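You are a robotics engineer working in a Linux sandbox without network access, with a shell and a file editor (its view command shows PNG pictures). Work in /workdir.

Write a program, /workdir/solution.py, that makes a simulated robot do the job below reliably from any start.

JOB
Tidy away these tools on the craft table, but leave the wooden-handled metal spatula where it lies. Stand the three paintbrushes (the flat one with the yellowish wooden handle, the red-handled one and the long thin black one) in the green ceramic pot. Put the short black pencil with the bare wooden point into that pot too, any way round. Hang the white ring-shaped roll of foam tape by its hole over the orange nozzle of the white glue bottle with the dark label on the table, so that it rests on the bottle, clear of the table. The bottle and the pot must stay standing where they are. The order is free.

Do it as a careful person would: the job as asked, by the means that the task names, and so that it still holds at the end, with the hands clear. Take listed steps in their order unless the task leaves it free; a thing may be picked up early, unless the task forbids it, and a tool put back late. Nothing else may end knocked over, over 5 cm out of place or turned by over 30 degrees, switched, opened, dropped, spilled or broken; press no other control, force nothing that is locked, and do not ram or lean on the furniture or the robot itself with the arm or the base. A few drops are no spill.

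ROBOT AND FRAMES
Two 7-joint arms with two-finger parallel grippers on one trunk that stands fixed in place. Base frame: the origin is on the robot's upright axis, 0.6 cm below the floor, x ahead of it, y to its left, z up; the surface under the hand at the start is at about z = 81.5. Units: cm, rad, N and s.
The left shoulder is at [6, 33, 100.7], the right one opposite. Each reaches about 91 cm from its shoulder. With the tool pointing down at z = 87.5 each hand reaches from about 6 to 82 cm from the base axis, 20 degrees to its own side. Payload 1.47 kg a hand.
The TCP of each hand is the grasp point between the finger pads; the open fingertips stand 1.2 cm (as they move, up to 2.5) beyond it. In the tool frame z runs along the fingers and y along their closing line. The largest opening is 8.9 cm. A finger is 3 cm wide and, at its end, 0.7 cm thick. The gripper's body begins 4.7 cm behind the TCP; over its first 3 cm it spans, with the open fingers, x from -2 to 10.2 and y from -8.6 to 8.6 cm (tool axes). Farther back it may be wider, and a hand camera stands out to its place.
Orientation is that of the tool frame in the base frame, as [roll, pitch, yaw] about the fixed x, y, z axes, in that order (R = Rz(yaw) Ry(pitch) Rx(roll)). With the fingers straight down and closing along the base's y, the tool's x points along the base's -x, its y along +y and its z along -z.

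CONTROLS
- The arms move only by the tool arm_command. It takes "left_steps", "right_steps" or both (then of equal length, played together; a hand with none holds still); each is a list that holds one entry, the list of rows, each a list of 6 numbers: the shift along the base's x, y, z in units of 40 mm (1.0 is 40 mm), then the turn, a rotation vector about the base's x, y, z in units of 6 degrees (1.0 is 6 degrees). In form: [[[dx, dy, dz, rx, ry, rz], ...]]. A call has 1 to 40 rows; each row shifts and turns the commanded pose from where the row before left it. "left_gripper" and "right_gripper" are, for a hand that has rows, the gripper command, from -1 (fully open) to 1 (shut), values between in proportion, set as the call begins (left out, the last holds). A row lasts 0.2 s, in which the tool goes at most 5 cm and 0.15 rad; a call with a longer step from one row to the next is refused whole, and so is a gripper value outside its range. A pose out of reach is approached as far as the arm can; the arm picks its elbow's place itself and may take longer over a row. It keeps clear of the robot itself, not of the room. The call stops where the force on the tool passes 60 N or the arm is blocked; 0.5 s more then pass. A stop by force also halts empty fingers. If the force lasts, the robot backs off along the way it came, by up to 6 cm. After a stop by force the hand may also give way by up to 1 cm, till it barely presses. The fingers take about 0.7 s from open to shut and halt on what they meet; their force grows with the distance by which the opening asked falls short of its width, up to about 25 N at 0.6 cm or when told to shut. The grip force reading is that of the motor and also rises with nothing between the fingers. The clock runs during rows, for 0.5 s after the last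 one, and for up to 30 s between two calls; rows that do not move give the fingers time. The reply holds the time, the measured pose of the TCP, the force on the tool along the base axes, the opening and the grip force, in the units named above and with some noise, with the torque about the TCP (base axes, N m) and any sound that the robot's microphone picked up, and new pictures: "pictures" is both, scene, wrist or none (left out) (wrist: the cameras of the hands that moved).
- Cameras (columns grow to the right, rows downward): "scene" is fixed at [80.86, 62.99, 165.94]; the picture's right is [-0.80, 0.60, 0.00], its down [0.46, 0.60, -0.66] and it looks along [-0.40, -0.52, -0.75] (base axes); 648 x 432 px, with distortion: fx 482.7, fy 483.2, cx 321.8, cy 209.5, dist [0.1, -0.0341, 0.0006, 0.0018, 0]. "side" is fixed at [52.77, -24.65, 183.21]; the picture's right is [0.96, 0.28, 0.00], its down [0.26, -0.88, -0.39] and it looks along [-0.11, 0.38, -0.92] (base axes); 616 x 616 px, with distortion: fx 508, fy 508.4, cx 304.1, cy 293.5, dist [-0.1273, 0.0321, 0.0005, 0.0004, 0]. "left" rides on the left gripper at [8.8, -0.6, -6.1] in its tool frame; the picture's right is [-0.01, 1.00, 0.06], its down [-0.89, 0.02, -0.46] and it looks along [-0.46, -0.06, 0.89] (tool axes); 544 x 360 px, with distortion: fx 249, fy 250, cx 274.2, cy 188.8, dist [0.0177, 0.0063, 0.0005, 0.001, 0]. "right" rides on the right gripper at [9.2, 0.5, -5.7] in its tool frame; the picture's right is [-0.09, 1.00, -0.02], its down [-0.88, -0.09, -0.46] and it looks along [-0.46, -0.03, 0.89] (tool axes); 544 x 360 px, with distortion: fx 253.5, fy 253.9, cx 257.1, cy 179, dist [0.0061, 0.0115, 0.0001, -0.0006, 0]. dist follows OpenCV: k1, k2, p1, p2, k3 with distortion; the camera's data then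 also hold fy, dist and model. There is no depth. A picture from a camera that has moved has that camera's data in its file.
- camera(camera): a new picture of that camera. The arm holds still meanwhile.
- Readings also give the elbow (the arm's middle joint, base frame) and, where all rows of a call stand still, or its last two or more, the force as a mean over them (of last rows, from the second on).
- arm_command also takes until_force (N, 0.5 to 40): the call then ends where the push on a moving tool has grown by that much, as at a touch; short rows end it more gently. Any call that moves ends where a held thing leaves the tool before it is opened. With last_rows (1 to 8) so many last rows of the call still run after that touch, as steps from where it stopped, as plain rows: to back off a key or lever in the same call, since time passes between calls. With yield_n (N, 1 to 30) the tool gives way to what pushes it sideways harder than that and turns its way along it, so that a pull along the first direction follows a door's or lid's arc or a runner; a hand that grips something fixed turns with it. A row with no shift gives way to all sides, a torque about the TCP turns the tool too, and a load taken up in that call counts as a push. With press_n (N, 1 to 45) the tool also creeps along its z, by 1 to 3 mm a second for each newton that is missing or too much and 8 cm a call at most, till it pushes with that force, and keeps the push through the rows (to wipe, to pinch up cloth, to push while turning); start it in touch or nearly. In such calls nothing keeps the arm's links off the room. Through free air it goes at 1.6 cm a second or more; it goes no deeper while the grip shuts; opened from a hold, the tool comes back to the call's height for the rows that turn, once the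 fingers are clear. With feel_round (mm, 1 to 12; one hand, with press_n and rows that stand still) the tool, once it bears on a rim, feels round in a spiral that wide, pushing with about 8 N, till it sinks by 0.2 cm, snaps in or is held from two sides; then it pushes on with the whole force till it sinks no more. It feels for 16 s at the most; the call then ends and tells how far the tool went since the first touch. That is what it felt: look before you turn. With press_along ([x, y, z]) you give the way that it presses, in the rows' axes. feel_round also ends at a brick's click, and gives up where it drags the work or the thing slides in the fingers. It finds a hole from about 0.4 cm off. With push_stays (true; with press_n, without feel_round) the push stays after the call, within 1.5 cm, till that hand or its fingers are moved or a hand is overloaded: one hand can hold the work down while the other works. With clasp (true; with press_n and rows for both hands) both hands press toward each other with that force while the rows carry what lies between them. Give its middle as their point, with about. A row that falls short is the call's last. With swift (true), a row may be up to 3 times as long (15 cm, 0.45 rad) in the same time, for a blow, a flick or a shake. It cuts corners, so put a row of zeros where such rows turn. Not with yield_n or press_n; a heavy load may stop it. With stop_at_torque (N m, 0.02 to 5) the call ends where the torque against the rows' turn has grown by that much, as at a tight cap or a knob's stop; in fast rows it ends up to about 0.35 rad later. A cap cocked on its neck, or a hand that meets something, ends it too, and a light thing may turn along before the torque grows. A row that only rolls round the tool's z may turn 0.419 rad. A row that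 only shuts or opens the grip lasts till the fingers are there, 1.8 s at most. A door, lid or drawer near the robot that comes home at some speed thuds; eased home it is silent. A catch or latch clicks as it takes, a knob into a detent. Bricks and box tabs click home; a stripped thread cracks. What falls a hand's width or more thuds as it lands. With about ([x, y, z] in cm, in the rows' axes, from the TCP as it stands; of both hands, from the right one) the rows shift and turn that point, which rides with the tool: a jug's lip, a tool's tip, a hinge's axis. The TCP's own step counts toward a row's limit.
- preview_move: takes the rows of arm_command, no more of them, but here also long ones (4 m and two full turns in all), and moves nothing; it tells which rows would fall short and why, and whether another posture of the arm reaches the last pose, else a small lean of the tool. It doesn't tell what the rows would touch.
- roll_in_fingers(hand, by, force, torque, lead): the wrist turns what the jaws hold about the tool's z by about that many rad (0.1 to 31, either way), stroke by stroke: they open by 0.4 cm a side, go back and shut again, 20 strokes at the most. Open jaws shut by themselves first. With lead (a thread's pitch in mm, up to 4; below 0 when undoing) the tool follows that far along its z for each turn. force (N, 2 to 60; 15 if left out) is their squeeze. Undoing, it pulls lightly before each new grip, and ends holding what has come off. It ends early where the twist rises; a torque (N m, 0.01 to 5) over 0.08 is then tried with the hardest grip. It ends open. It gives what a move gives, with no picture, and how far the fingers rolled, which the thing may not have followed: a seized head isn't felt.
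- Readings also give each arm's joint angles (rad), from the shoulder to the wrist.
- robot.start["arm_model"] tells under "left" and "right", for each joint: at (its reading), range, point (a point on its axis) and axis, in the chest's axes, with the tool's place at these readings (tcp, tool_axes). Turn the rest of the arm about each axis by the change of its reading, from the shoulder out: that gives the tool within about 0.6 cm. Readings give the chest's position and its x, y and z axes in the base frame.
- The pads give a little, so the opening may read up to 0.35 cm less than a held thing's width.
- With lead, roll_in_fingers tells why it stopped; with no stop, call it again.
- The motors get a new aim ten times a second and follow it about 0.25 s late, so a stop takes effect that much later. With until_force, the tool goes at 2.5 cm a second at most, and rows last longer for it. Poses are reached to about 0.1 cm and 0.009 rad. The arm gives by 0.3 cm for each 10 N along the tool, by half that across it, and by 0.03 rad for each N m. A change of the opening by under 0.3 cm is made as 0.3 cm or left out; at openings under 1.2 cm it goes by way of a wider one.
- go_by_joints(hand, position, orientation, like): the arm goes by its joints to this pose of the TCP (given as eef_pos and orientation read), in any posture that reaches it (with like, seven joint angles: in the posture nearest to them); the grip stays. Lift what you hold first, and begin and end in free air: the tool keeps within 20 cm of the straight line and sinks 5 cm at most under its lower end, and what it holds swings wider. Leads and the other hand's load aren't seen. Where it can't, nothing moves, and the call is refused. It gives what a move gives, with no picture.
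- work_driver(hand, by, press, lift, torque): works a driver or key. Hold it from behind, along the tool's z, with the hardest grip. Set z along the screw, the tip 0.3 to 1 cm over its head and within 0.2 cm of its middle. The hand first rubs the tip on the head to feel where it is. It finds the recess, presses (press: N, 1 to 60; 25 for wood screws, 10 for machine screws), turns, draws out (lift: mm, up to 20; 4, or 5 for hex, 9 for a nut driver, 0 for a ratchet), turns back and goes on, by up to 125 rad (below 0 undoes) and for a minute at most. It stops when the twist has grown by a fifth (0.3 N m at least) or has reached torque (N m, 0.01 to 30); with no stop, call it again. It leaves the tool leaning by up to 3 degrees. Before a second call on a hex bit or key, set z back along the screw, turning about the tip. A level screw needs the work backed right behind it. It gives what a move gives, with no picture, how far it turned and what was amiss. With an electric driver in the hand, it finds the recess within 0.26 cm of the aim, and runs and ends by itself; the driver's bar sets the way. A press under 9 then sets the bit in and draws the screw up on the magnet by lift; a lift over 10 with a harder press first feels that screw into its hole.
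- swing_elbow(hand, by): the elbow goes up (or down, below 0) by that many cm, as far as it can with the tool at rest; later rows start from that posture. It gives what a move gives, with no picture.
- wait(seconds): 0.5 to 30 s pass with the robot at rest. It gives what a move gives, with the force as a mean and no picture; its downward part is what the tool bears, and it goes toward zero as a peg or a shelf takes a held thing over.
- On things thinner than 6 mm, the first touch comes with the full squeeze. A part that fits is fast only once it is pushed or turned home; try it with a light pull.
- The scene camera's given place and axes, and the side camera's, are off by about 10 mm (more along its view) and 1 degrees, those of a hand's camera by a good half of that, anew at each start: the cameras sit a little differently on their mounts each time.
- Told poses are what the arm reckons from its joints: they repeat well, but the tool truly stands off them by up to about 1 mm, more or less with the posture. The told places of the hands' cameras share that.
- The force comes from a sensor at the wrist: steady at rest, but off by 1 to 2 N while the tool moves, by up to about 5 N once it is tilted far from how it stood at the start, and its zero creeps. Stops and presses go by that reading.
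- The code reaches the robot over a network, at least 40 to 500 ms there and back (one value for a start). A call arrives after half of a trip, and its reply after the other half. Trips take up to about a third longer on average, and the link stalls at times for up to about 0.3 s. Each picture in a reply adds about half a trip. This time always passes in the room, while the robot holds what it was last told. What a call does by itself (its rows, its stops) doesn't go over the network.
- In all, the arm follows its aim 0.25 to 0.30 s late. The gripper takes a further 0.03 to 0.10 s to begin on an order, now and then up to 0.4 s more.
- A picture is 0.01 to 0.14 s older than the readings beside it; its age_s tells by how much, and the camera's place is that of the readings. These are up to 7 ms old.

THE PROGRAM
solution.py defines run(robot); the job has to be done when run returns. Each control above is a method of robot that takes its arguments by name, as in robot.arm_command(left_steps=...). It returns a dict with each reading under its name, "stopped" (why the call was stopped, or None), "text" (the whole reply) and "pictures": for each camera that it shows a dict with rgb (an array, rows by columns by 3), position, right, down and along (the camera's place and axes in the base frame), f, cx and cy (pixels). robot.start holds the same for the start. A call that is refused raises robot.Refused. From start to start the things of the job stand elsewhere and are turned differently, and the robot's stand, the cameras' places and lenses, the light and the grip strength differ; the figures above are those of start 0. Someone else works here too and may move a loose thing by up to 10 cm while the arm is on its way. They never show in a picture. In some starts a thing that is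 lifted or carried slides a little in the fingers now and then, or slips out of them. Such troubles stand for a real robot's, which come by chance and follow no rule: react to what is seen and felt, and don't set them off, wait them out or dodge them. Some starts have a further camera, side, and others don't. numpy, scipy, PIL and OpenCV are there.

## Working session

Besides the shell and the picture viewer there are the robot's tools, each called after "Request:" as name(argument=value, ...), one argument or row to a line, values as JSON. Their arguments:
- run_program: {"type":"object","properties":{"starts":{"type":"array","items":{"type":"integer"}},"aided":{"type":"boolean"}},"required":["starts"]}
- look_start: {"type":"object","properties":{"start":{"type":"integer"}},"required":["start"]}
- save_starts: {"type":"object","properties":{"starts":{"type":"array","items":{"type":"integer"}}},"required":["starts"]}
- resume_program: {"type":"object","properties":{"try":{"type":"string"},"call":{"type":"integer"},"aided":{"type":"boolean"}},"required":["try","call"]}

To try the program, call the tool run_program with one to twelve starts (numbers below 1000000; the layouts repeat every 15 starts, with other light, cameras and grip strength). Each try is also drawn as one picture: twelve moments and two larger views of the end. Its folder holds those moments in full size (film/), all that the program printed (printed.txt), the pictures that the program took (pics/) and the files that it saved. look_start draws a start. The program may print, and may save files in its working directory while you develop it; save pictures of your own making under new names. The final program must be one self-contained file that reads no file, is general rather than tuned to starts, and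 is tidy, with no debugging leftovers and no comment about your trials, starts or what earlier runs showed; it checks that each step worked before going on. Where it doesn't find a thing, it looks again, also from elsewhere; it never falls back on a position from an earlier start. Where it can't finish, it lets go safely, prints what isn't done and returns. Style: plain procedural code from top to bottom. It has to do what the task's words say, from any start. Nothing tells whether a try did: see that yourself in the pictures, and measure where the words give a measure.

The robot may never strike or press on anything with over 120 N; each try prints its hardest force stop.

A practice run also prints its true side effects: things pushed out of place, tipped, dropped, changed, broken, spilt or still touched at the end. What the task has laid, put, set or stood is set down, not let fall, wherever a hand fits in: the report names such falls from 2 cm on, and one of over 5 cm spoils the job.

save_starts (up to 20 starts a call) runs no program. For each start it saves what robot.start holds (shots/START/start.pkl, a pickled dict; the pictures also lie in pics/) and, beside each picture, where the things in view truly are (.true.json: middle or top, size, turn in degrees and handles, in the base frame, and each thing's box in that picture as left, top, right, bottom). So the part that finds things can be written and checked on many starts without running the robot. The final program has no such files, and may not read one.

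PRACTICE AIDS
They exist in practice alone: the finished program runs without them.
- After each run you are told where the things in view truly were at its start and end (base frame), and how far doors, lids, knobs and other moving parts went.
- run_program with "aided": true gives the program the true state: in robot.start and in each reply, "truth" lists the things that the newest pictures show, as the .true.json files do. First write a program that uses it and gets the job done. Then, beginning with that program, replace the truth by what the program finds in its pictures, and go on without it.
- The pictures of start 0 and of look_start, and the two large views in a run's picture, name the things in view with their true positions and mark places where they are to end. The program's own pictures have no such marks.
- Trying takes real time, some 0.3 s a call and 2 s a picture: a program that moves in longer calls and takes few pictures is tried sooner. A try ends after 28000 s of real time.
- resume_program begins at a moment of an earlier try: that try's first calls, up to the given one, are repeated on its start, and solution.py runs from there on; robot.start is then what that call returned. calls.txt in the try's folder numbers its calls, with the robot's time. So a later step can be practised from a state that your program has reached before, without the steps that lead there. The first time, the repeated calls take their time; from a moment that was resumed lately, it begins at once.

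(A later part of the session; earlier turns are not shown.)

View /workdir/dev/out/m.png

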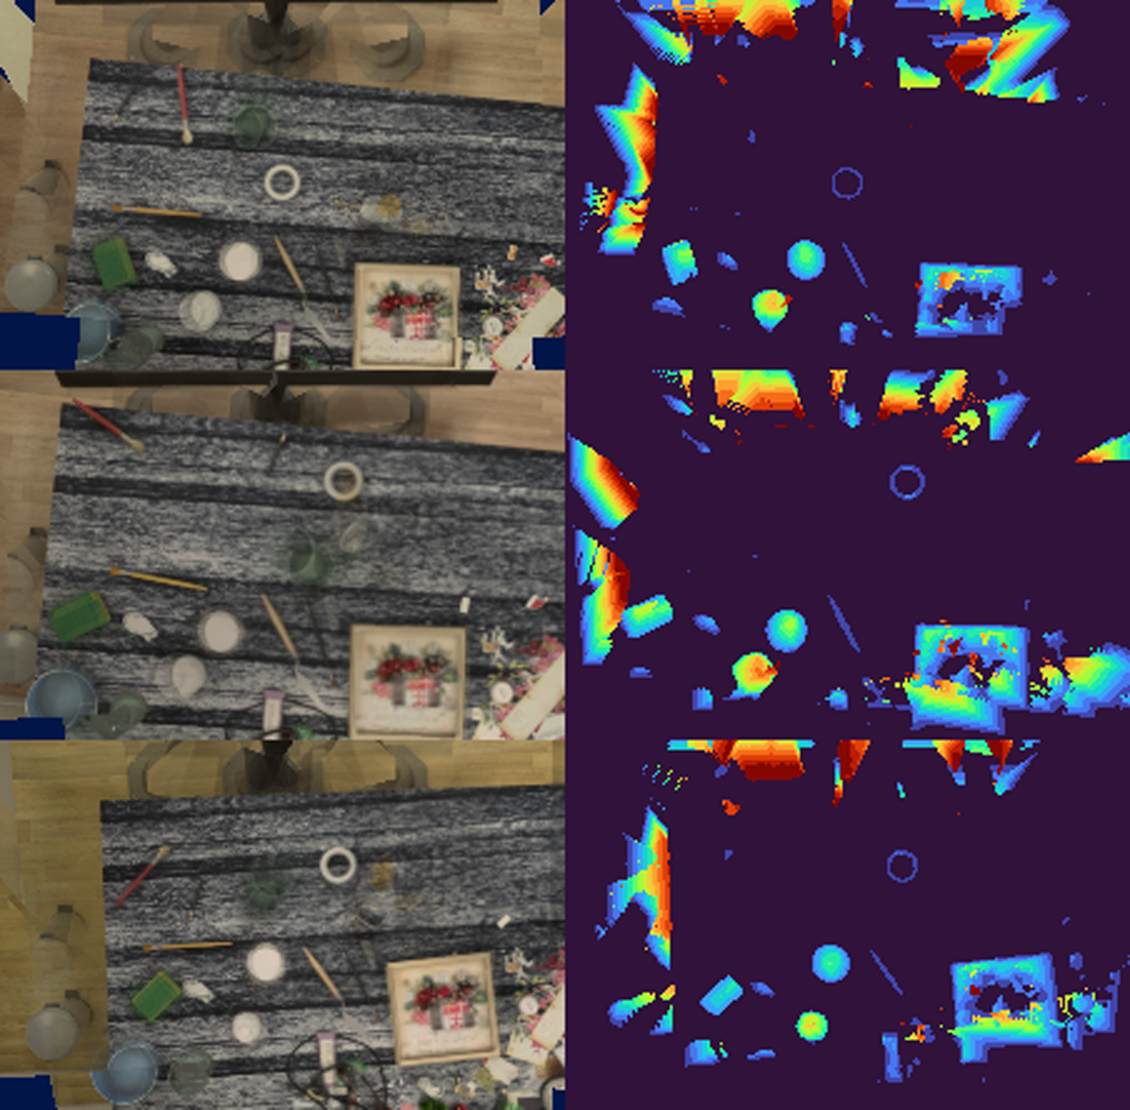

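```bash
cd /workdir && ls src dev runs && cat src/10_head.py src/20_arm.py src/30_move.py
```

```text
dev:
build_exp.sh
cal0.py
ed.py
exp1.py
exp2.py
exp3.py
exp_head.py
geo.py
geo2.py
geo3.py
kin0.py
lib.py
mont.py
out
show.py
stub.py
t1.py
t2.py
truth.py
v1.py
v10.py
v11.py
v12.py
v2.py
v3.py
v4.py
v5.py
v6.py
v7.py
v8.py
v9.py

runs:
002_start1
003_start0
004_start0
005_start1
005_start2
005_start3
005_start5
006_start0
007_start0
008_start10
008_start4
008_start6
008_start7
008_start8
008_start9
009_start101
009_start102
009_start103
009_start104
009_start105
009_start106
009_start107
009_start108
009_start109
009_start110
010_start102
010_start111
010_start112
010_start113
010_start114
010_start115
011_start111
012_start111
013_start111

src:
10_head.py
20_arm.py
30_move.py
40_see.py
50_find.py
60_plan.py
"""Tidy the craft table: pencil and brushes into the pot, tape ring onto the glue bottle.

Lengths are in cm, angles in rad, all in the base frame. A pose is
[x, y, z, roll, pitch, yaw]: at zero roll and pitch the fingers point down, yaw is the side
on which the hand's camera sits, and a pitch below zero points the fingers toward that side.
"""
import itertools
from types import SimpleNamespace as Record

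import cv2
import numpy as np
from scipy import ndimage
from scipy.optimize import least_squares, minimize
from scipy.spatial.transform import Rotation

PI = np.pi
UP = np.array([0.0, 0.0, 1.0])
SIDE = {"left": 1, "right": -1}
FINGERS_DOWN = Rotation.from_rotvec([PI, 0.0, 0.0])

FULL_OPENING = 8.89
FINGER_END = 2.5          # fingertips beyond the TCP when nearly shut
FINGER_HALF_WIDTH = 1.5
CAMERA_DOWN = -0.47       # pitch at which a hand's camera looks straight down
TRAVEL_HEIGHT = 32.0      # an empty hand travels this high over the table
LOOK_HEIGHT = 25.0        # lowest height from which to look without knowing what is below
HOVER = 9.0               # height over a grasp for the last look
WORKSPACE = (20.0, -55.0), (94.0, 58.0)

# Tints against the blue-grey table top, as logs of red over green and of green over blue.
BLACK, STEEL, WHITE, BARE_WOOD = (0.03, 0.065), (0.035, 0.08), (0.03, 0.12), (0.08, 0.16)
YELLOW, RED, BROWN = (0.18, 0.42), (0.54, 0.06), (0.18, 0.21)
ORANGE, BEIGE, GREEN = (0.24, 0.5), (0.08, 0.19), (-0.16, 0.21)
UNSEEN = 0.15             # likeness of what cannot be made out

# Lengths of the rods as multiples of the pot's height; their parts as (from, to, width, tone)
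# and their yellowest spot, in shares of the length from the end that goes into the pot.
RODS = {
    "pencil": Record(length=0.956, width=0.7, spot=0.12, parts=[
        (0.04, 0.18, 0.6, BARE_WOOD), (0.18, 0.6, 0.7, BLACK), (0.6, 1.0, 0.7, BLACK)]),
    "fine": Record(length=1.894, width=0.6, spot=0.945, parts=[
        (0.0, 0.4, 0.5, BLACK), (0.4, 0.775, 0.6, BLACK),
        (0.775, 0.9, 0.5, STEEL), (0.9, 1.0, 0.6, BROWN)]),
    "flat": Record(length=2.0, width=0.9, spot=0.95, parts=[
        (0.0, 0.4, 0.8, YELLOW), (0.4, 0.78, 0.9, YELLOW),
        (0.79, 0.89, 0.9, STEEL), (0.9, 1.0, 1.4, ORANGE)]),
    "red": Record(length=1.786, width=1.1, spot=0.92, parts=[
        (0.0, 0.34, 0.95, RED), (0.34, 0.68, 1.1, RED),
        (0.69, 0.82, 0.9, STEEL), (0.84, 1.0, 1.9, BEIGE)]),
}
POT_SIZE = 0.379          # the pot's radius as a share of its height
RING_SIZE = 0.229         # the ring's radius as a share of the bottle's height
CAP_LEVEL = 0.815         # the middle of the bottle's orange part as a share of its height
RING_HOLE = 0.655         # its hole as a share of its size


class Trouble(Exception):
    """A step did not work out."""


# ---------------------------------------------------------------- geometry

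def wrap(angle):
    return (angle + PI) % (2 * PI) - PI


def norm(vectors):
    return np.sqrt(np.sum(np.square(vectors), axis=-1))


def unit(vectors):
    return vectors / np.maximum(norm(vectors), 1e-9)[..., None]


def heading(angle):
    """Level unit vectors for angles about the upright axis."""
    return np.stack([np.cos(angle), np.sin(angle), np.zeros_like(angle)], axis=-1)


def bearing(vectors):
    return np.arctan2(vectors[..., 1], vectors[..., 0])


def attitude(poses):
    return Rotation.from_euler("yxz", poses[..., [4, 3, 5]]) * FINGERS_DOWN


def tool_axes(poses):
    return attitude(poses).as_matrix()


def pose_for(place, pitch, yaw, point=(0.0, 0.0, 0.0)):
    """The pose that brings a point given in the tool's frame to a place."""
    pose = np.array([0.0, 0.0, 0.0, 0.0, pitch, yaw])
    pose[:3] = place - tool_axes(pose) @ point
    return pose


def shifted(pose, shift):
    return np.concatenate([pose[:3] + shift, pose[3:]])


def in_tool(pose, points):
    return (points - pose[:3]) @ tool_axes(pose)


def in_base(pose, points):
    return pose[:3] + points @ tool_axes(pose).T


def segment_distance(points, start, end):
    way = end - start
    share = np.clip((points - start) @ way / (way @ way), 0.0, 1.0)
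    return norm(points - start - share[..., None] * way)


# ---------------------------------------------------------------- model of the arms

def arm_model(start, hand):
    model = start["arm_model"][hand]
    chest, axes = np.array(start["chest position"]), np.array(start["chest axes"])
    return Record(at=np.array(model["at"]), limits=np.array(model["range"]),
                  points=chest + model["point"] @ axes, axes=unit(model["axis"] @ axes),
                  tcp=chest + model["tcp"] @ axes, tool=(model["tool_axes"] @ axes).T)


def arm_shape(arm, joints):
    """TCP, tool axes, joint points and joint axes for each row of joint angles."""
    turn = np.tile(np.eye(3), (len(joints), 1, 1))
    place = np.tile(arm.points[0], (len(joints), 1))
    links = np.diff(np.vstack([arm.points, arm.tcp]), axis=0)
    points, axes = [], []
    for axis, link, angle in zip(arm.axes, links, (joints - arm.at).T[..., None, None]):
        points.append(place)
        axes.append(turn @ axis)
        cross = np.cross(np.eye(3), axis)
        turn = turn @ (np.eye(3) + np.sin(angle) * cross + (1 - np.cos(angle)) * (cross @ cross))
        place = place + turn @ link
    return Record(tcp=place, tool=turn @ arm.tool,
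                  points=np.stack(points, axis=1), axes=np.stack(axes, axis=1))


def reach(arm, joints, poses, rounds, keep_elbow=False):
    """Joint angles that reach the poses by the least change, as the robot chooses them."""
    goal = tool_axes(poses)
    for _ in range(rounds):
        shape = arm_shape(arm, joints)
        twist = Rotation.from_matrix(goal @ shape.tool.transpose(0, 2, 1)).as_rotvec()
        error = np.hstack([(poses[:, :3] - shape.tcp) / 100, twist])
        sweep = np.cross(shape.axes, (shape.tcp[:, None] - shape.points) / 100)
        effect = np.concatenate([sweep, shape.axes], axis=2)
        if keep_elbow:
            effect[:, 2] = 0.0
        damped = effect.transpose(0, 2, 1) @ effect + 1e-4 * np.eye(6)
        step = (effect @ np.linalg.solve(damped, error[..., None]))[..., 0]
        joints = joints + step / np.maximum(1.0, norm(step) / 0.5)[:, None]
    return joints


def posture(arm, poses, swivel=0.0):
    """Joint angles for the poses with the elbow up and the third joint at swivel."""
    hand_sign = np.sign(arm.axes[0, 2])
    toward = bearing(poses[:, :3] - arm.points[0])
    joints = np.tile([0.0, 0.0, 0.0, 1.7, 0.0, 1.45, 0.0], (len(poses), 1))
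    joints[:, 0] = hand_sign * toward - swivel
    joints[:, 2] = swivel
    joints[:, 6] = hand_sign * (toward - poses[:, 5])
    joints = reach(arm, joints, poses, 16, keep_elbow=True)
    joints[:, 6] = wrap(joints[:, 6])
    return joints


def hand_balls(opening):
    """Balls (x, y, z, radius in the tool's frame) that cover the hand at an opening."""
    balls = [(0, 0, -7, 2.6), (-4, 0, -9.7, 2.5), (6, 0, -10.3, 1.5), (9, 0, -7.2, 2.7),
             (0, 0, -17, 4.6), (0, 0, -21, 4.4), (0, 0, -25, 4.8)]
    for side in (-1, 1):
        inner = opening / 2
        balls += [(x, side * (inner + 0.35), 2.05, 0.5) for x in (-1.1, 0, 1.1)]
        balls += [(x, side * (inner + 0.6), z, 0.7) for x in (-0.9, 0.9) for z in (1, 0, -1, -2)]
        balls += [(0, side * (inner + 2.3), -3, 1.2), (0, side * (inner + 4.3), -4.7, 1.2),
                  (0, side * 1.7, -3.6, 1.5), (0, side * 3.2, -7, 2.6),
                  (0, side * 2.2, -10, 3.4), (0, side * 2, -13.5, 3.7)]
    return np.array(balls, dtype=float)


def body_balls(shape, balls):
    """Centres and radii of balls over the arm's links and of those riding on the tool."""
    elbow, wrist = shape.points[:, 3], shape.points[:, 4]
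    forearm = shape.axes[:, 4] * np.sign(np.sum(shape.axes[:, 4] * (wrist - elbow), 1))[:, None]
    links = [elbow + across * shape.axes[:, 3] for across in (-6, 0, 6)]
    links += [wrist - back * forearm for back in (28, 23, 18, 13)]
    links += [wrist - back * forearm + across * shape.axes[:, 5]
              for back in (9, 4.5, 0) for across in (-4.5, 0, 4.5)]
    riding = shape.tcp[:, None] + balls[..., :3] @ shape.tool.transpose(0, 2, 1)
    centres = np.concatenate([np.stack(links, 1), riding], axis=1)
    return centres, np.concatenate([np.full(len(links), 4.8), balls[:, 3]])


# ---------------------------------------------------------------- judging a way

def pot_distance(pot, points):
    """Distance from the wall of the pot."""
    wall = (pot.radius - pot.inner) / 2
    aside = np.abs(norm(points[..., :2] - pot.top[:2]) - pot.inner - wall) - wall
    over = points[..., 2] - pot.top[2]
    return np.where(over > 0, np.hypot(np.maximum(aside, 0), over), aside)


def room_around(job, points, ignore):
    """Distance from everything that stands on the table, but for the thing to ignore."""
    cell = np.rint((points - job.clutter.corner) / job.clutter.step).astype(int)
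    cell = np.clip(cell, 0, np.array(job.clutter.distance.shape) - 1)
    distances = [job.clutter.distance[cell[..., 0], cell[..., 1], cell[..., 2]]]
    distances += [segment_distance(points, *ends) - 1.0 for ends in job.standing]
    if job.pot and ignore != "pot":
        distances.append(pot_distance(job.pot, points))
    if job.bottle and ignore != "bottle":
        top, tall = job.bottle.top, job.bottle.top[2] - job.table
        for below, radius in ((0.02, 0.04), (0.2, 0.1), (0.47, 0.2)):
            distances.append(segment_distance(points, top - below * tall * UP, top - tall * UP)
                             - radius * tall)
    return np.min(distances, axis=0)


def strain(job, hand, joints, poses, balls, ignore=None):
    """A cost that grows near joint limits and obstacles; infinite where a posture won't do."""
    arm = job.arms[hand]
    shape = arm_shape(arm, joints)
    low = np.maximum(arm.limits[:, 0], [-2.4, -1.6, -1.9, 0.5, -3.1, -0.9, -3.1])
    high = np.minimum(arm.limits[:, 1], [2.4, 1.5, 1.9, 2.85, 3.1, 2.5, 3.1])
    slack = np.minimum(joints - low, high - joints).min(axis=1)
    centres, radii = body_balls(shape, balls)
    room = (room_around(job, centres, ignore) - radii).min(axis=1)
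    bulky = radii > 2.0
    room = np.minimum(room, (centres[:, bulky, 2] - radii[bulky]).min(axis=1) - job.table)
    cost = 10 * np.maximum(0.3 - slack, 0) + np.maximum(2.5 - room, 0) ** 2
    fine = (norm(shape.tcp - poses[:, :3]) < 0.3) & (slack > 0.08) & (room > job.least_room)
    return np.where(fine, cost, np.inf)


def rehearse(job, hand, joints, ways, balls, ignore=None):
    """Follow many ways (way, waypoint, pose) in the model: their costs and last joint angles."""
    ways = np.asarray(ways)
    joints = np.array(np.broadcast_to(joints, (len(ways), 7)))
    costs = np.zeros(len(ways))
    for leg in range(ways.shape[1] - 1):
        start, change = ways[:, leg], ways[:, leg + 1] - ways[:, leg]
        steps = np.ceil(np.maximum(norm(change[:, :3]) / 2.0, norm(change[:, 3:]) / 0.15))
        for step in range(1, int(steps.max()) + 1):
            going = np.isfinite(costs) & (step <= steps)
            if not going.any():
                break
            poses = start[going] + change[going] * (step / steps[going])[:, None]
            joints[going] = reach(job.arms[hand], joints[going], poses, 2)
            costs[going] = np.maximum(costs[going],
                                      strain(job, hand, joints[going], poses, balls, ignore))
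    return costs, joints


# ---------------------------------------------------------------- moving

def pose_now(job, hand):
    turn = Rotation.from_euler("xyz", job.reading[hand + "_orientation"]) * FINGERS_DOWN
    return np.append(job.reading[hand + "_eef_pos"], turn.as_euler("yxz")[[1, 0, 2]])


def joints_now(job, hand):
    return np.array(job.reading[hand + "_joint angles"])


def opening_now(job, hand):
    return job.reading[hand + "_grip_width"]


def rows_along(start, way, stride, swing):
    """Rows of arm_command that lead from a pose through the poses of a way."""
    start = np.append(start[:5], way[0][5] + wrap(start[5] - way[0][5]))
    poses = [start]
    for goal in way:
        change = goal - poses[-1]
        count = max(1, int(np.ceil(max(norm(change[:3]) / stride, norm(change[3:]) / swing))))
        poses.extend(np.linspace(poses[-1], goal, count + 1)[1:])
    poses = np.array(poses)
    turns = attitude(poses)
    return np.hstack([np.diff(poses[:, :3], axis=0) / 4,
                      (turns[1:] * turns[:-1].inv()).as_rotvec(degrees=True) / 6]).tolist()


def command(job, hand, rows, **options):
    """Play rows, up to the first stop; tells why it stopped, or None."""
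    for first in range(0, len(rows), 40):
        job.reading = job.robot.arm_command(**{hand + "_steps": [rows[first:first + 40]]}, **options)
        if job.reading["stopped"]:
            break
    return job.reading["stopped"]


def move(job, hand, way, stride=3.5):
    """Go through free air along a way, and make sure that the hand arrives."""
    stopped = command(job, hand, rows_along(pose_now(job, hand), way, stride, 0.12))
    miss = pose_now(job, hand) - way[-1]
    if norm(miss[:3]) > 0.6 or norm(wrap(miss[3:])) > 0.06:
        raise Trouble(f"the {hand} hand did not arrive ({stopped or 'out of reach'})")


def feel(job, hand, goal, stride, force):
    """Go slowly toward a pose; tells whether a touch ended the move."""
    rows = rows_along(pose_now(job, hand), [goal], stride, 0.05)
    return bool(command(job, hand, rows, until_force=force))


def set_opening(job, hand, opening):
    command(job, hand, [[0.0] * 6], **{hand + "_gripper": 1 - 2 * opening / FULL_OPENING})


def drawn_in(arm, pose):
    """The pose, brought toward the shoulder as far as the arm's reach demands."""
    fingers = tool_axes(pose)[:, 2]
    for _ in range(40):
        stretch = pose[:3] - 24.7 * fingers - arm.points[0]
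        wrist = stretch - 7.6 * unit(stretch - (stretch @ fingers) * fingers)
        if norm(wrist) < 61.0:
            break
        pose = shifted(pose, -max(0.5, norm(wrist) - 61.0) * heading(bearing(wrist)))
    return pose


def aloft(job, hand, pose):
    """A pose at travelling height over the given one."""
    high = shifted(pose, max(0.0, job.table + TRAVEL_HEIGHT - pose[2]) * UP)
    high[4] = np.clip(high[4], -0.6, 0.6)
    return drawn_in(job.arms[hand], high)


def rise(job, hand):
    pose = pose_now(job, hand)
    if pose[2] < job.table + TRAVEL_HEIGHT - 2.5:
        move(job, hand, [aloft(job, hand, pose)])


def jump(job, hand, pose, joints):
    """Change to a pose and a posture, high over the table."""
    job.reading = job.robot.go_by_joints(hand=hand, position=pose[:3].tolist(), like=joints.tolist(),
                                         orientation=attitude(pose).as_euler("xyz").tolist())
    if norm(pose_now(job, hand)[:3] - pose[:3]) > 1.0:
        raise Trouble(f"the {hand} arm did not change its posture ({job.reading['stopped']})")


def park(job, hand):
    place = np.array([32.0, 48.0 * SIDE[hand], job.table + TRAVEL_HEIGHT + 3])
    if norm(pose_now(job, hand)[:2] - place[:2]) > 2.0:
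        rise(job, hand)
        pose = pose_for(place, CAMERA_DOWN / 2, 0.4 * SIDE[hand])
        jump(job, hand, pose, posture(job.arms[hand], pose[None])[0])


def travel(job, hand, pose, joints):
    """Bring an empty hand to a high pose, with the other one out of its way."""
    park(job, "left" if hand == "right" else "right")
    rise(job, hand)
    try:
        jump(job, hand, pose, joints)
    except job.robot.Refused:
        place = np.array([46.0, 20.0 * SIDE[hand], job.table + TRAVEL_HEIGHT + 3])
        between = pose_for(place, 0.0, 0.0)
        jump(job, hand, between, posture(job.arms[hand], between[None])[0])
        jump(job, hand, pose, joints)
```

```bash
cd /workdir && cat src/40_see.py src/50_find.py
```

```text
# ---------------------------------------------------------------- cameras

def mounted(view, mount):
    """Correct a view's place and axes by how its camera truly sits (shift and turn)."""
    view.axes = Rotation.from_rotvec(mount[3:]).as_matrix() @ view.told_axes
    view.place = view.told_place + mount[:3] @ view.told_axes
    return view


def make_view(job, hand, picture):
    """A picture with its camera. Its tones are in logs: lightness, red over green and
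    green over blue, with a fourth layer that is zero where the hand is in the way."""
    red, green, blue = cv2.split(np.log(cv2.GaussianBlur(np.float32(picture["rgb"]), (3, 3), 0.6) + 8))
    lens = np.array([[picture["f"], 0.0, picture["cx"]],
                     [0.0, picture.get("fy", picture["f"]), picture["cy"]], [0.0, 0.0, 1.0]])
    view = Record(hand=hand, rgb=picture["rgb"], lens=lens,
                  distortion=np.array(picture.get("dist", np.zeros(5)), dtype=float),
                  told_place=np.array(picture["position"]),
                  told_axes=np.array([picture["right"], picture["down"], picture["along"]]),
                  tones=np.dstack([(red + green + blue) / 3, red - green, green - blue,
                                   np.ones_like(red)]) - job.table_tones[hand])
    pose, inner = pose_now(job, hand), opening_now(job, hand) / 2
    finger = [(inner - 0.1, 2.6), (inner + 1.2, 2.6), (inner - 0.1, -2.0), (inner + 1.8, -2.0)]
    link = [(inner, -0.7), (inner + 2.8, -0.7), (0.0, -4.0), (inner + 6.5, -4.5)]
    solids = [[(x, side * y, z) for x in (-1.7, 1.7) for y, z in part]
              for part in (finger, link) for side in (-1, 1)]
    solids.append(list(itertools.product((-3.0, 3.0), (-6.0, 6.0), (-4.5, -6.0))))
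    return without(mounted(view, job.mounts[hand]), [in_base(pose, np.array(solid)) for solid in solids])


def project(view, points):
    seen = ((points - view.place) @ view.axes.T).astype(np.float32)
    x, y = (seen[..., axis] / np.maximum(seen[..., 2], 0.5) for axis in (0, 1))
    k1, k2, p1, p2, k3 = view.distortion.tolist()
    square = np.minimum(x * x + y * y, 2.5)
    grow = 1 + square * (k1 + square * (k2 + square * k3)) + 2 * (p1 * y + p2 * x)
    bent = np.stack([x * grow + p2 * square, y * grow + p1 * square], axis=-1)
    return (bent * view.lens.diagonal()[:2] + view.lens[:2, 2]).astype(np.float32)


def sight_lines(view, pixels):
    """Directions of pixels in the camera's own axes."""
    flat = cv2.undistortPoints(np.float64(pixels).reshape(-1, 1, 2), view.lens, view.distortion)
    return np.insert(flat.reshape(-1, 2), 2, 1.0, axis=1)


def on_level(view, lines, height):
    """Where sight lines meet a level plane."""
    lines = lines @ view.axes
    return view.place + lines * ((height - view.place[2]) / np.minimum(lines[:, 2], -1e-3))[:, None]


def without(view, solids):
    """The view with the outlines of some convex solids blanked."""
    tones = view.tones.copy()
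    for corners in solids:
        cv2.fillConvexPoly(tones, cv2.convexHull(np.int32(project(view, corners))), 0)
    return Record(**{**vars(view), "tones": tones})


def look_up(image, pixels):
    values = cv2.remap(image, np.float32(pixels).reshape(len(pixels), -1, 2), None, cv2.INTER_LINEAR)
    return values.reshape(*pixels.shape[:-1], -1)


def mean_tones(sums):
    return sums[..., :3] / np.where(sums[..., 3:] > 1e-4, sums[..., 3:], np.float32("nan"))


def tone_sums(views, points):
    return sum(look_up(view.tones, project(view, points))
               * np.float32(40 / norm(points - view.place))[..., None] ** 6 for view in views)


def reader_of(views):
    """A function that tells the tones at points, near views counting most; NaN where unseen."""
    return lambda points: mean_tones(tone_sums(views, points))


def shared_marks(views):
    """For each pair of views that overlap, their sight lines to the same marks."""
    finder = cv2.SIFT_create(900, contrastThreshold=0.02, enable_precise_upscale=True)
    seen = []
    for view in views:
        marks, looks = finder.detectAndCompute(cv2.cvtColor(view.rgb, cv2.COLOR_RGB2GRAY), None)
        if len(marks) > 20:
            seen.append((view, sight_lines(view, [mark.pt for mark in marks]), looks))
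    shared = []
    for (one, lines, looks), (other, other_lines, other_looks) in itertools.combinations(seen, 2):
        pairs = np.array([(best.queryIdx, best.trainIdx)
                          for best, second in cv2.BFMatcher().knnMatch(looks, other_looks, 2)
                          if best.distance < 0.75 * second.distance])
        if len(pairs) >= 10:
            shared.append((one, lines[pairs[:, 0]], other, other_lines[pairs[:, 1]]))
    return shared


def calibrate(job, views):
    """Find the table's height and the cameras' mounts from the grain of the table top."""
    def gaps(pair, height):
        return (on_level(*pair[:2], height) - on_level(*pair[2:], height))[:, :2]

    def errors(guess):
        job.table, job.mounts = guess[0], {"left": guess[1:7], "right": guess[7:]}
        for view in views:
            mounted(view, job.mounts[view.hand])
        return np.concatenate([gaps(pair, job.table).ravel() / 0.08 for pair in level]
                              + [guess[1:] / np.tile([0.5, 0.5, 0.5, 0.01, 0.01, 0.01], 2)])

    shared = shared_marks(views)
    height = max(job.table + np.arange(-30.0, 15.0, 0.5),
                 key=lambda z: sum(np.sum(norm(gaps(pair, z)) < 1.0) for pair in shared))
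    level = [(pair[0], pair[1][near], pair[2], pair[3][near]) for pair in shared
             for near in [norm(gaps(pair, height)) < 4.0] if near.sum() >= 10]
    if not level:
        raise Trouble("the table top was not recognised")
    guess = np.append(height, np.zeros(12))
    for loss in ("soft_l1", "cauchy"):
        guess = least_squares(errors, guess, loss=loss).x
    errors(guess)


def balance(job, views):
    """Take all tones against that of the blue-grey table top, as each camera shows it."""
    for hand in SIDE:
        own = [view for view in views if view.hand == hand]
        tones = np.concatenate([cv2.blur(view.tones, (5, 5))[::5, ::5].reshape(-1, 4) for view in own])
        tones = tones[tones[:, 3] > 0.99]
        bluer = tones[warmth(tones) < np.percentile(warmth(tones), 45)]
        table_tone = np.median(bluer, axis=0) * np.float32([1, 1, 1, 0])
        job.table_tones[hand] = job.table_tones[hand] + table_tone
        for view in own:
            view.tones -= table_tone * view.tones[..., 3:]


def warmth(tones):
    return tones[..., 1] + tones[..., 2]


# ---------------------------------------------------------------- finding things
#
# Things are recognised as stripes whose tone differs from that on both their flanks.

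def level_grid(low, high, step, height):
    x, y = np.mgrid[low[0]:high[0]:step, low[1]:high[1]:step]
    return np.dstack([x, y, np.full_like(x, height)])


def circle(count):
    return heading(np.arange(count) * 2 * PI / count)


def peaks(points, values, least, most):
    """The points at which a map of values has its highest local peaks."""
    rows, columns = np.nonzero((values == ndimage.maximum_filter(values, 7)) & (values > least))
    return points[rows, columns][np.argsort(-values[rows, columns])[:most]]


def climb(score, start, steps):
    """The nearest peak of a score."""
    simplex = np.vstack([start, start + np.diag(steps)])
    options = {"initial_simplex": simplex, "xatol": 0.005, "fatol": 1e-3}
    return minimize(lambda guess: -score(guess), start, method="Nelder-Mead", options=options).x


def likeliest(things, least):
    return max((thing for thing in things if thing.likeness > least),
               key=lambda thing: thing.likeness, default=None)


def stripes(read, middles, across, widths, tints):
    """How many times their tints stripes show against their flanks, and their likeness (0 to 1)."""
    def both_sides(share, more):
        step = (share * widths + more)[..., None] * across
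        return read(middles - step)[..., 1:], read(middles + step)[..., 1:]

    inside = sum(both_sides(0.12, 0.0) + both_sides(0.35, 0.0)) / 4
    near, far = both_sides(0.5, 0.2), both_sides(0.5, 0.6)
    left, right = (near[0] + far[0]) / 2, (near[1] + far[1]) / 2
    more_alike = np.isnan(right[..., 0]) | (np.sum((left - right) * tints, axis=-1) > 0)
    contrast = inside - np.where(more_alike[..., None], left, right)
    gain = np.sum(contrast * tints, axis=-1) / norm(tints) ** 2
    off_hue = norm(contrast - gain[..., None] * tints) / (0.3 * norm(tints) + 0.012)
    alike = np.exp(-np.log(np.maximum(gain, 1e-3)) ** 4 - off_hue ** 2)
    on_table = np.exp(-(np.fmin(*map(norm, far)) / (0.3 * norm(tints) + 0.07)) ** 4)
    return gain, UNSEEN + np.nan_to_num(on_table * (alike - UNSEEN))


def strength(gain):
    """A score that peaks where supposed stripes lie right on true ones."""
    return np.tanh(np.nan_to_num(gain, nan=0.5) / 2).mean(axis=-1)


def rod_stripes(read, kind, points, axes, across, length):
    """The stripes (rod, part, station) of supposed rods, with one more part beyond each end."""
    parts = RODS[kind].parts
    first, beyond = parts[0][0], 1.8 / length
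    parts = [(first - beyond, first, *parts[0][2:]), *parts, (1.0, 1.0 + beyond, *parts[-1][2:])]
    starts, ends, widths, tints = map(np.float32, zip(*parts))
    along = length * np.linspace(starts, ends, 13)[1::2].T
    return stripes(read, points[:, None, None] + along[..., None] * axes[:, None, None],
                   across[:, None, None], widths[:, None], tints[:, None])


def upright_solids(job):
    """Convex outlines of the pot and of the bottle."""
    deep, tall = job.pot.top[2] - job.table, job.bottle.top[2] - job.table
    shapes = [(job.pot.top, [(0.0, job.pot.radius + 0.2), (deep, job.pot.radius)]),
              (job.bottle.top, [(0.0, 0.05 * tall), (0.4 * tall, 0.2 * tall), (tall, 0.15 * tall)])]
    return [np.vstack([top - below * UP + radius * circle(16) for below, radius in rims])
            for top, rims in shapes]


def table_map(job, views, low, high):
    """What lies on the table, as seen from straight above."""
    step = 0.15
    points = level_grid(low, high, step, job.table + 0.42)
    sums = tone_sums((without(view, upright_solids(job)) for view in views), points)
    return Record(points=points, step=step, tones=np.nan_to_num(mean_tones(sums)),
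                  read=lambda at: mean_tones(look_up(sums, (at - points[0, 0])[..., 1::-1] / step)))


def rod_candidates(job, chart, kind):
    """Try each yellowish spot as the rod's bristles or point, with the rod in all directions."""
    model, height = RODS[kind], chart.points[0, 0, 2]
    length = model.length * (job.pot.top[2] - job.table)

    def supposed(guesses):
        axes = heading(guesses[:, 2] / length)
        points = np.insert(guesses[:, :2], 2, height, axis=1) - axes * length / 2
        return rod_stripes(chart.read, kind, points, axes, np.cross(UP, axes), length)

    def likeness(guesses):
        gain, alike = (np.nan_to_num(values, nan=1.0).mean(axis=2) for values in supposed(guesses))
        even = np.clip(gain[:, 1:-1].min(axis=1) / np.maximum(0.55 * gain.max(axis=1), 0.1), 0.7, 1)
        too_long = np.maximum(alike[:, 0], alike[:, -1])
        return np.prod(alike[:, 1:-1], axis=1) ** (1 / len(model.parts)) * even * (1 - 0.6 * too_long ** 2)

    def fit(guess):
        parts = strength(supposed(guess[None])[0][0])
        return parts[1:-1].sum() - 0.7 * (parts[0] + parts[-1])

    disc = cv2.getStructuringElement(cv2.MORPH_ELLIPSE, (23, 23))
    spots = cv2.GaussianBlur(cv2.morphologyEx(chart.tones[..., 2], cv2.MORPH_TOPHAT, disc), (0, 0), 2.5)
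    angles, tried = np.arange(-PI, PI, 0.5 / length), []
    for spot in peaks(chart.points, spots, 0.05, 600):
        guesses = spot + (0.5 - model.spot) * length * heading(angles)
        guesses[:, 2] = angles * length
        scores = likeness(guesses)
        tried.append((scores.max(), *guesses[scores.argmax()]))
    for _, *guess in sorted(tried)[-8:]:
        guess = climb(fit, np.array(guess), [0.3, 0.3, 0.5])
        axis = heading(guess[2] / length)
        middle = np.append(guess[:2], job.table + model.width / 2)
        yield Record(kind=kind, point=middle - axis * length / 2, axis=axis, length=length,
                     width=model.width, likeness=likeness(guess[None])[0])


def whiteness(tones):
    return np.clip(tones[..., 0], -0.1, 0.8) + 5 * (0.12 - np.minimum(norm(tones[..., 1:] - WHITE), 0.15))


def ring_candidates(job, chart):
    """Try each place with a white wall round a darker middle as the ring."""
    height, radius = chart.points[0, 0, 2], RING_SIZE * (job.bottle.top[2] - job.table)
    apart = norm(np.dstack(np.mgrid[-35:36, -35:36])) * chart.step / radius
    wall, hole = (apart > RING_HOLE) & (apart < 1), apart < RING_HOLE
    ringed = cv2.filter2D(whiteness(chart.tones), -1, wall / wall.sum() - hole / hole.sum())

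    def white_at(guess, shares):
        rounds = guess[2] * np.array(shares)[:, None, None] * circle(60)
        return whiteness(chart.read(np.append(guess[:2], height) + rounds)).mean(axis=0)

    def fit(guess):
        return np.nan_to_num(white_at(guess, [0.71, 0.76, 0.81, 0.89, 0.94, 0.99])
                             - white_at(guess, [0.56, 0.61, 0.66, 1.04, 1.09, 1.14]), nan=0.6).mean()

    for spot in peaks(chart.points, ringed, 0.3, 10):
        guess = climb(fit, np.append(spot[:2], radius), [0.2] * 3)
        lighter = white_at(guess, [0.83]) - np.fmax(white_at(guess, [0.4]), white_at(guess, [1.25]))
        if abs(guess[2] / radius - 1) < 0.12:
            yield Record(kind="ring", point=np.append(guess[:2], job.table), axis=UP, radius=guess[2],
                         likeness=np.nan_to_num(np.clip(lighter / 0.7, 0, 1), nan=UNSEEN).mean())


def fit_pot(job, views, spot, sizes):
    """The light rim round a green inside, near a spot."""
    read = reader_of(views)

    def rim(guesses):
        inside, top, outside = (read(guesses[:, None, :3] + share * guesses[:, None, 3:] * circle(32))
                                for share in (0.76, 0.935, 1.13))
        lighter = np.tanh(3 * (top[..., 0] - np.maximum(inside[..., 0], outside[..., 0])))
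        green = np.exp(-(norm(inside[..., 1:] - GREEN) / 0.15) ** 4)
        return np.nan_to_num(green * (0.2 + 0.8 * lighter)).mean(axis=1)

    x, y, deep = np.meshgrid(np.arange(-3, 3.1, 0.3), np.arange(-3, 3.1, 0.3), sizes)
    guesses = np.stack([spot[0] + x, spot[1] + y, job.table + deep, POT_SIZE * deep], -1).reshape(-1, 4)
    guess = climb(lambda guess: rim(guess[None])[0], guesses[rim(guesses).argmax()], [0.1] * 4)
    return Record(top=guess[:3], radius=guess[3], inner=0.87 * guess[3], likeness=rim(guess[None])[0])


def find_pot(job, views):
    points = level_grid(*WORKSPACE, 0.5, job.table + 9.5)
    green = np.float32(norm(reader_of(views)(points)[..., 1:] - GREEN) < 0.12)
    spots = peaks(points, cv2.GaussianBlur(green, (0, 0), 4), 0.2, 4)
    return likeliest([fit_pot(job, views, spot, np.arange(8.0, 11.6, 0.35)) for spot in spots], 0.45)


def yellowness(views, points):
    """How yellow points look in at least four fifths of the views that see them."""
    yellow = np.sort([mean_tones(tone_sums([view], points))[..., 2] for view in views], axis=0)
    count = np.isfinite(yellow).sum(axis=0)
    return np.where(count >= 3, np.take_along_axis(yellow, count[None] // 5, axis=0)[0], 0.0)


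def find_bottle(job, views):
    """The bottle's cap and nozzle are where, high over the table, the views agree on orange."""
    points = np.array([level_grid(*WORKSPACE, 0.7, job.table + up) for up in np.arange(11, 17.5, 0.8)])
    yellow = ndimage.uniform_filter(yellowness(views, points), 2)
    spot = points[np.unravel_index(yellow.argmax(), yellow.shape)]
    points = spot + np.moveaxis(np.mgrid[-2.5:2.5:0.125, -2.5:2.5:0.125, -4:6:0.125], 0, -1)
    cap = points[yellowness(views, points) > 0.45]
    if not 6.0 < len(cap) * 0.125 ** 3 < 70.0:
        return None
    middle = cap.mean(axis=0)
    return Record(top=np.append(middle[:2], job.table + (middle[2] - job.table) / CAP_LEVEL))


def change_along(rod, before, after):
    """Over how many cm of a lying rod's line two views differ, where the second is steep enough."""
    line = rod.point + 0.1 * UP + np.arange(-3.0, rod.length + 3.0, 0.25)[:, None] * rod.axis
    old, new = (stripes(reader_of([view]), line, np.cross(UP, rod.axis), np.array(rod.width),
                        np.array(BLACK))[0] for view in (before, after))
    changed = np.abs(np.log(np.maximum(new, 0.3) / np.maximum(old, 0.3))) > 0.85
    steep = unit(after.place - line)[:, 2] > 0.48
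    return 0.25 * ndimage.binary_opening(changed & steep, np.ones(4)).sum()


def ring_shows(view, middle, radius, play):
    """The share of a level ring that shows white, at the best place within some play."""
    middles = middle + play * level_grid((-1.0, -1.0), (1.1, 1.1), 0.25, 0.0).reshape(-1, 1, 3)
    wall, outside = (whiteness(reader_of([view])(middles + share * radius * circle(48)))
                     for share in (0.84, 1.35))
    seen = np.maximum(np.isfinite(wall).sum(axis=1), 20)
    return np.max(np.sum((wall > 0.3) & ~(outside > wall), axis=1) / seen)


def find_standing(job, views, rod):
    """The likeliest way in which a rod leans in the pot."""
    pot, parts = job.pot, RODS[rod.kind].parts
    along = rod.length * np.concatenate([np.linspace(*part[:2], 13)[1::2] for part in parts])
    widths, tints = (np.repeat([part[column] for part in parts], 6, axis=0) for column in (2, 3))
    lean_height = min(pot.top[2], job.table + 0.75 * rod.length)

    def supposed(guesses):
        feet = np.insert(guesses[:, :2], 2, job.table + 0.6, axis=1)
        return feet, unit(np.insert(guesses[:, 2:], 2, lean_height, axis=1) - feet)

    def unlike(tones):
        off_tint = norm(tones[..., 1:] - 1.35 * tints)
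        return np.where((tints == BLACK).all(axis=1), 0.3 * off_tint + 0.15 * tones[..., 0], off_tint)

    def likeness(guesses):
        feet, axes = supposed(guesses)
        line, shown = feet[:, None] + along[:, None] * axes[:, None], []
        for view in views:
            across = unit(np.cross(axes[:, None], line - view.place))
            left, *inside, right = (unlike(reader_of([view])(line + step[:, None] * across))
                                    for step in (-widths / 2 - 0.3, -widths / 4, widths / 4, widths / 2 + 0.3))
            shown.append(np.tanh((np.fmin(left, right) - sum(inside) / 2) / norm(tints)))
        return np.nan_to_num(shown)[..., 6:].mean(axis=(0, 2))

    wall = (pot.inner - rod.width / 2) * circle(72)[:, :2]
    guesses = np.tile(pot.top[:2], 2) + [[*(foot * share), *top] for foot in wall[::3] for top in wall
                                         for share in (0.4, 0.95) if foot @ top < 0]
    guess = climb(lambda guess: likeness(guess[None])[0], guesses[likeness(guesses).argmax()], [0.2] * 4)
    (foot,), (axis,) = supposed(guess[None])
    return Record(**{**vars(rod), "point": foot, "axis": axis, "likeness": likeness(guess[None])[0]})


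def map_clutter(job, views):
    """Distances from whatever else stands on the table, and from the border of its bare part."""
    step, solid = 0.5, []
    views = [without(view, upright_solids(job)) for view in views]
    for up in np.arange(1.0, 14.1, 1.0):
        points = level_grid(*WORKSPACE, step, job.table + up)
        sums = np.array([look_up(view.tones, project(view, points)) for view in views])
        tones, seen = sums[..., :3] * np.float32([0.25, 1, 1]), sums[..., 3] > 0.99
        count = np.maximum(seen.sum(axis=0), 1)
        mean = np.sum(tones * seen[..., None], axis=0) / count[..., None]
        spread = np.sum(norm(tones - mean) * seen, axis=0) / count
        table_like = np.sum((norm(tones[..., 1:]) < 0.06) & (tones[..., 0] < 0.15) & seen, axis=0) / count
        solid.append((count >= 3) & (cv2.blur(table_like, (3, 3)) < 0.12) & (cv2.blur(spread, (3, 3)) < 0.085))
    return np.array(solid)
```

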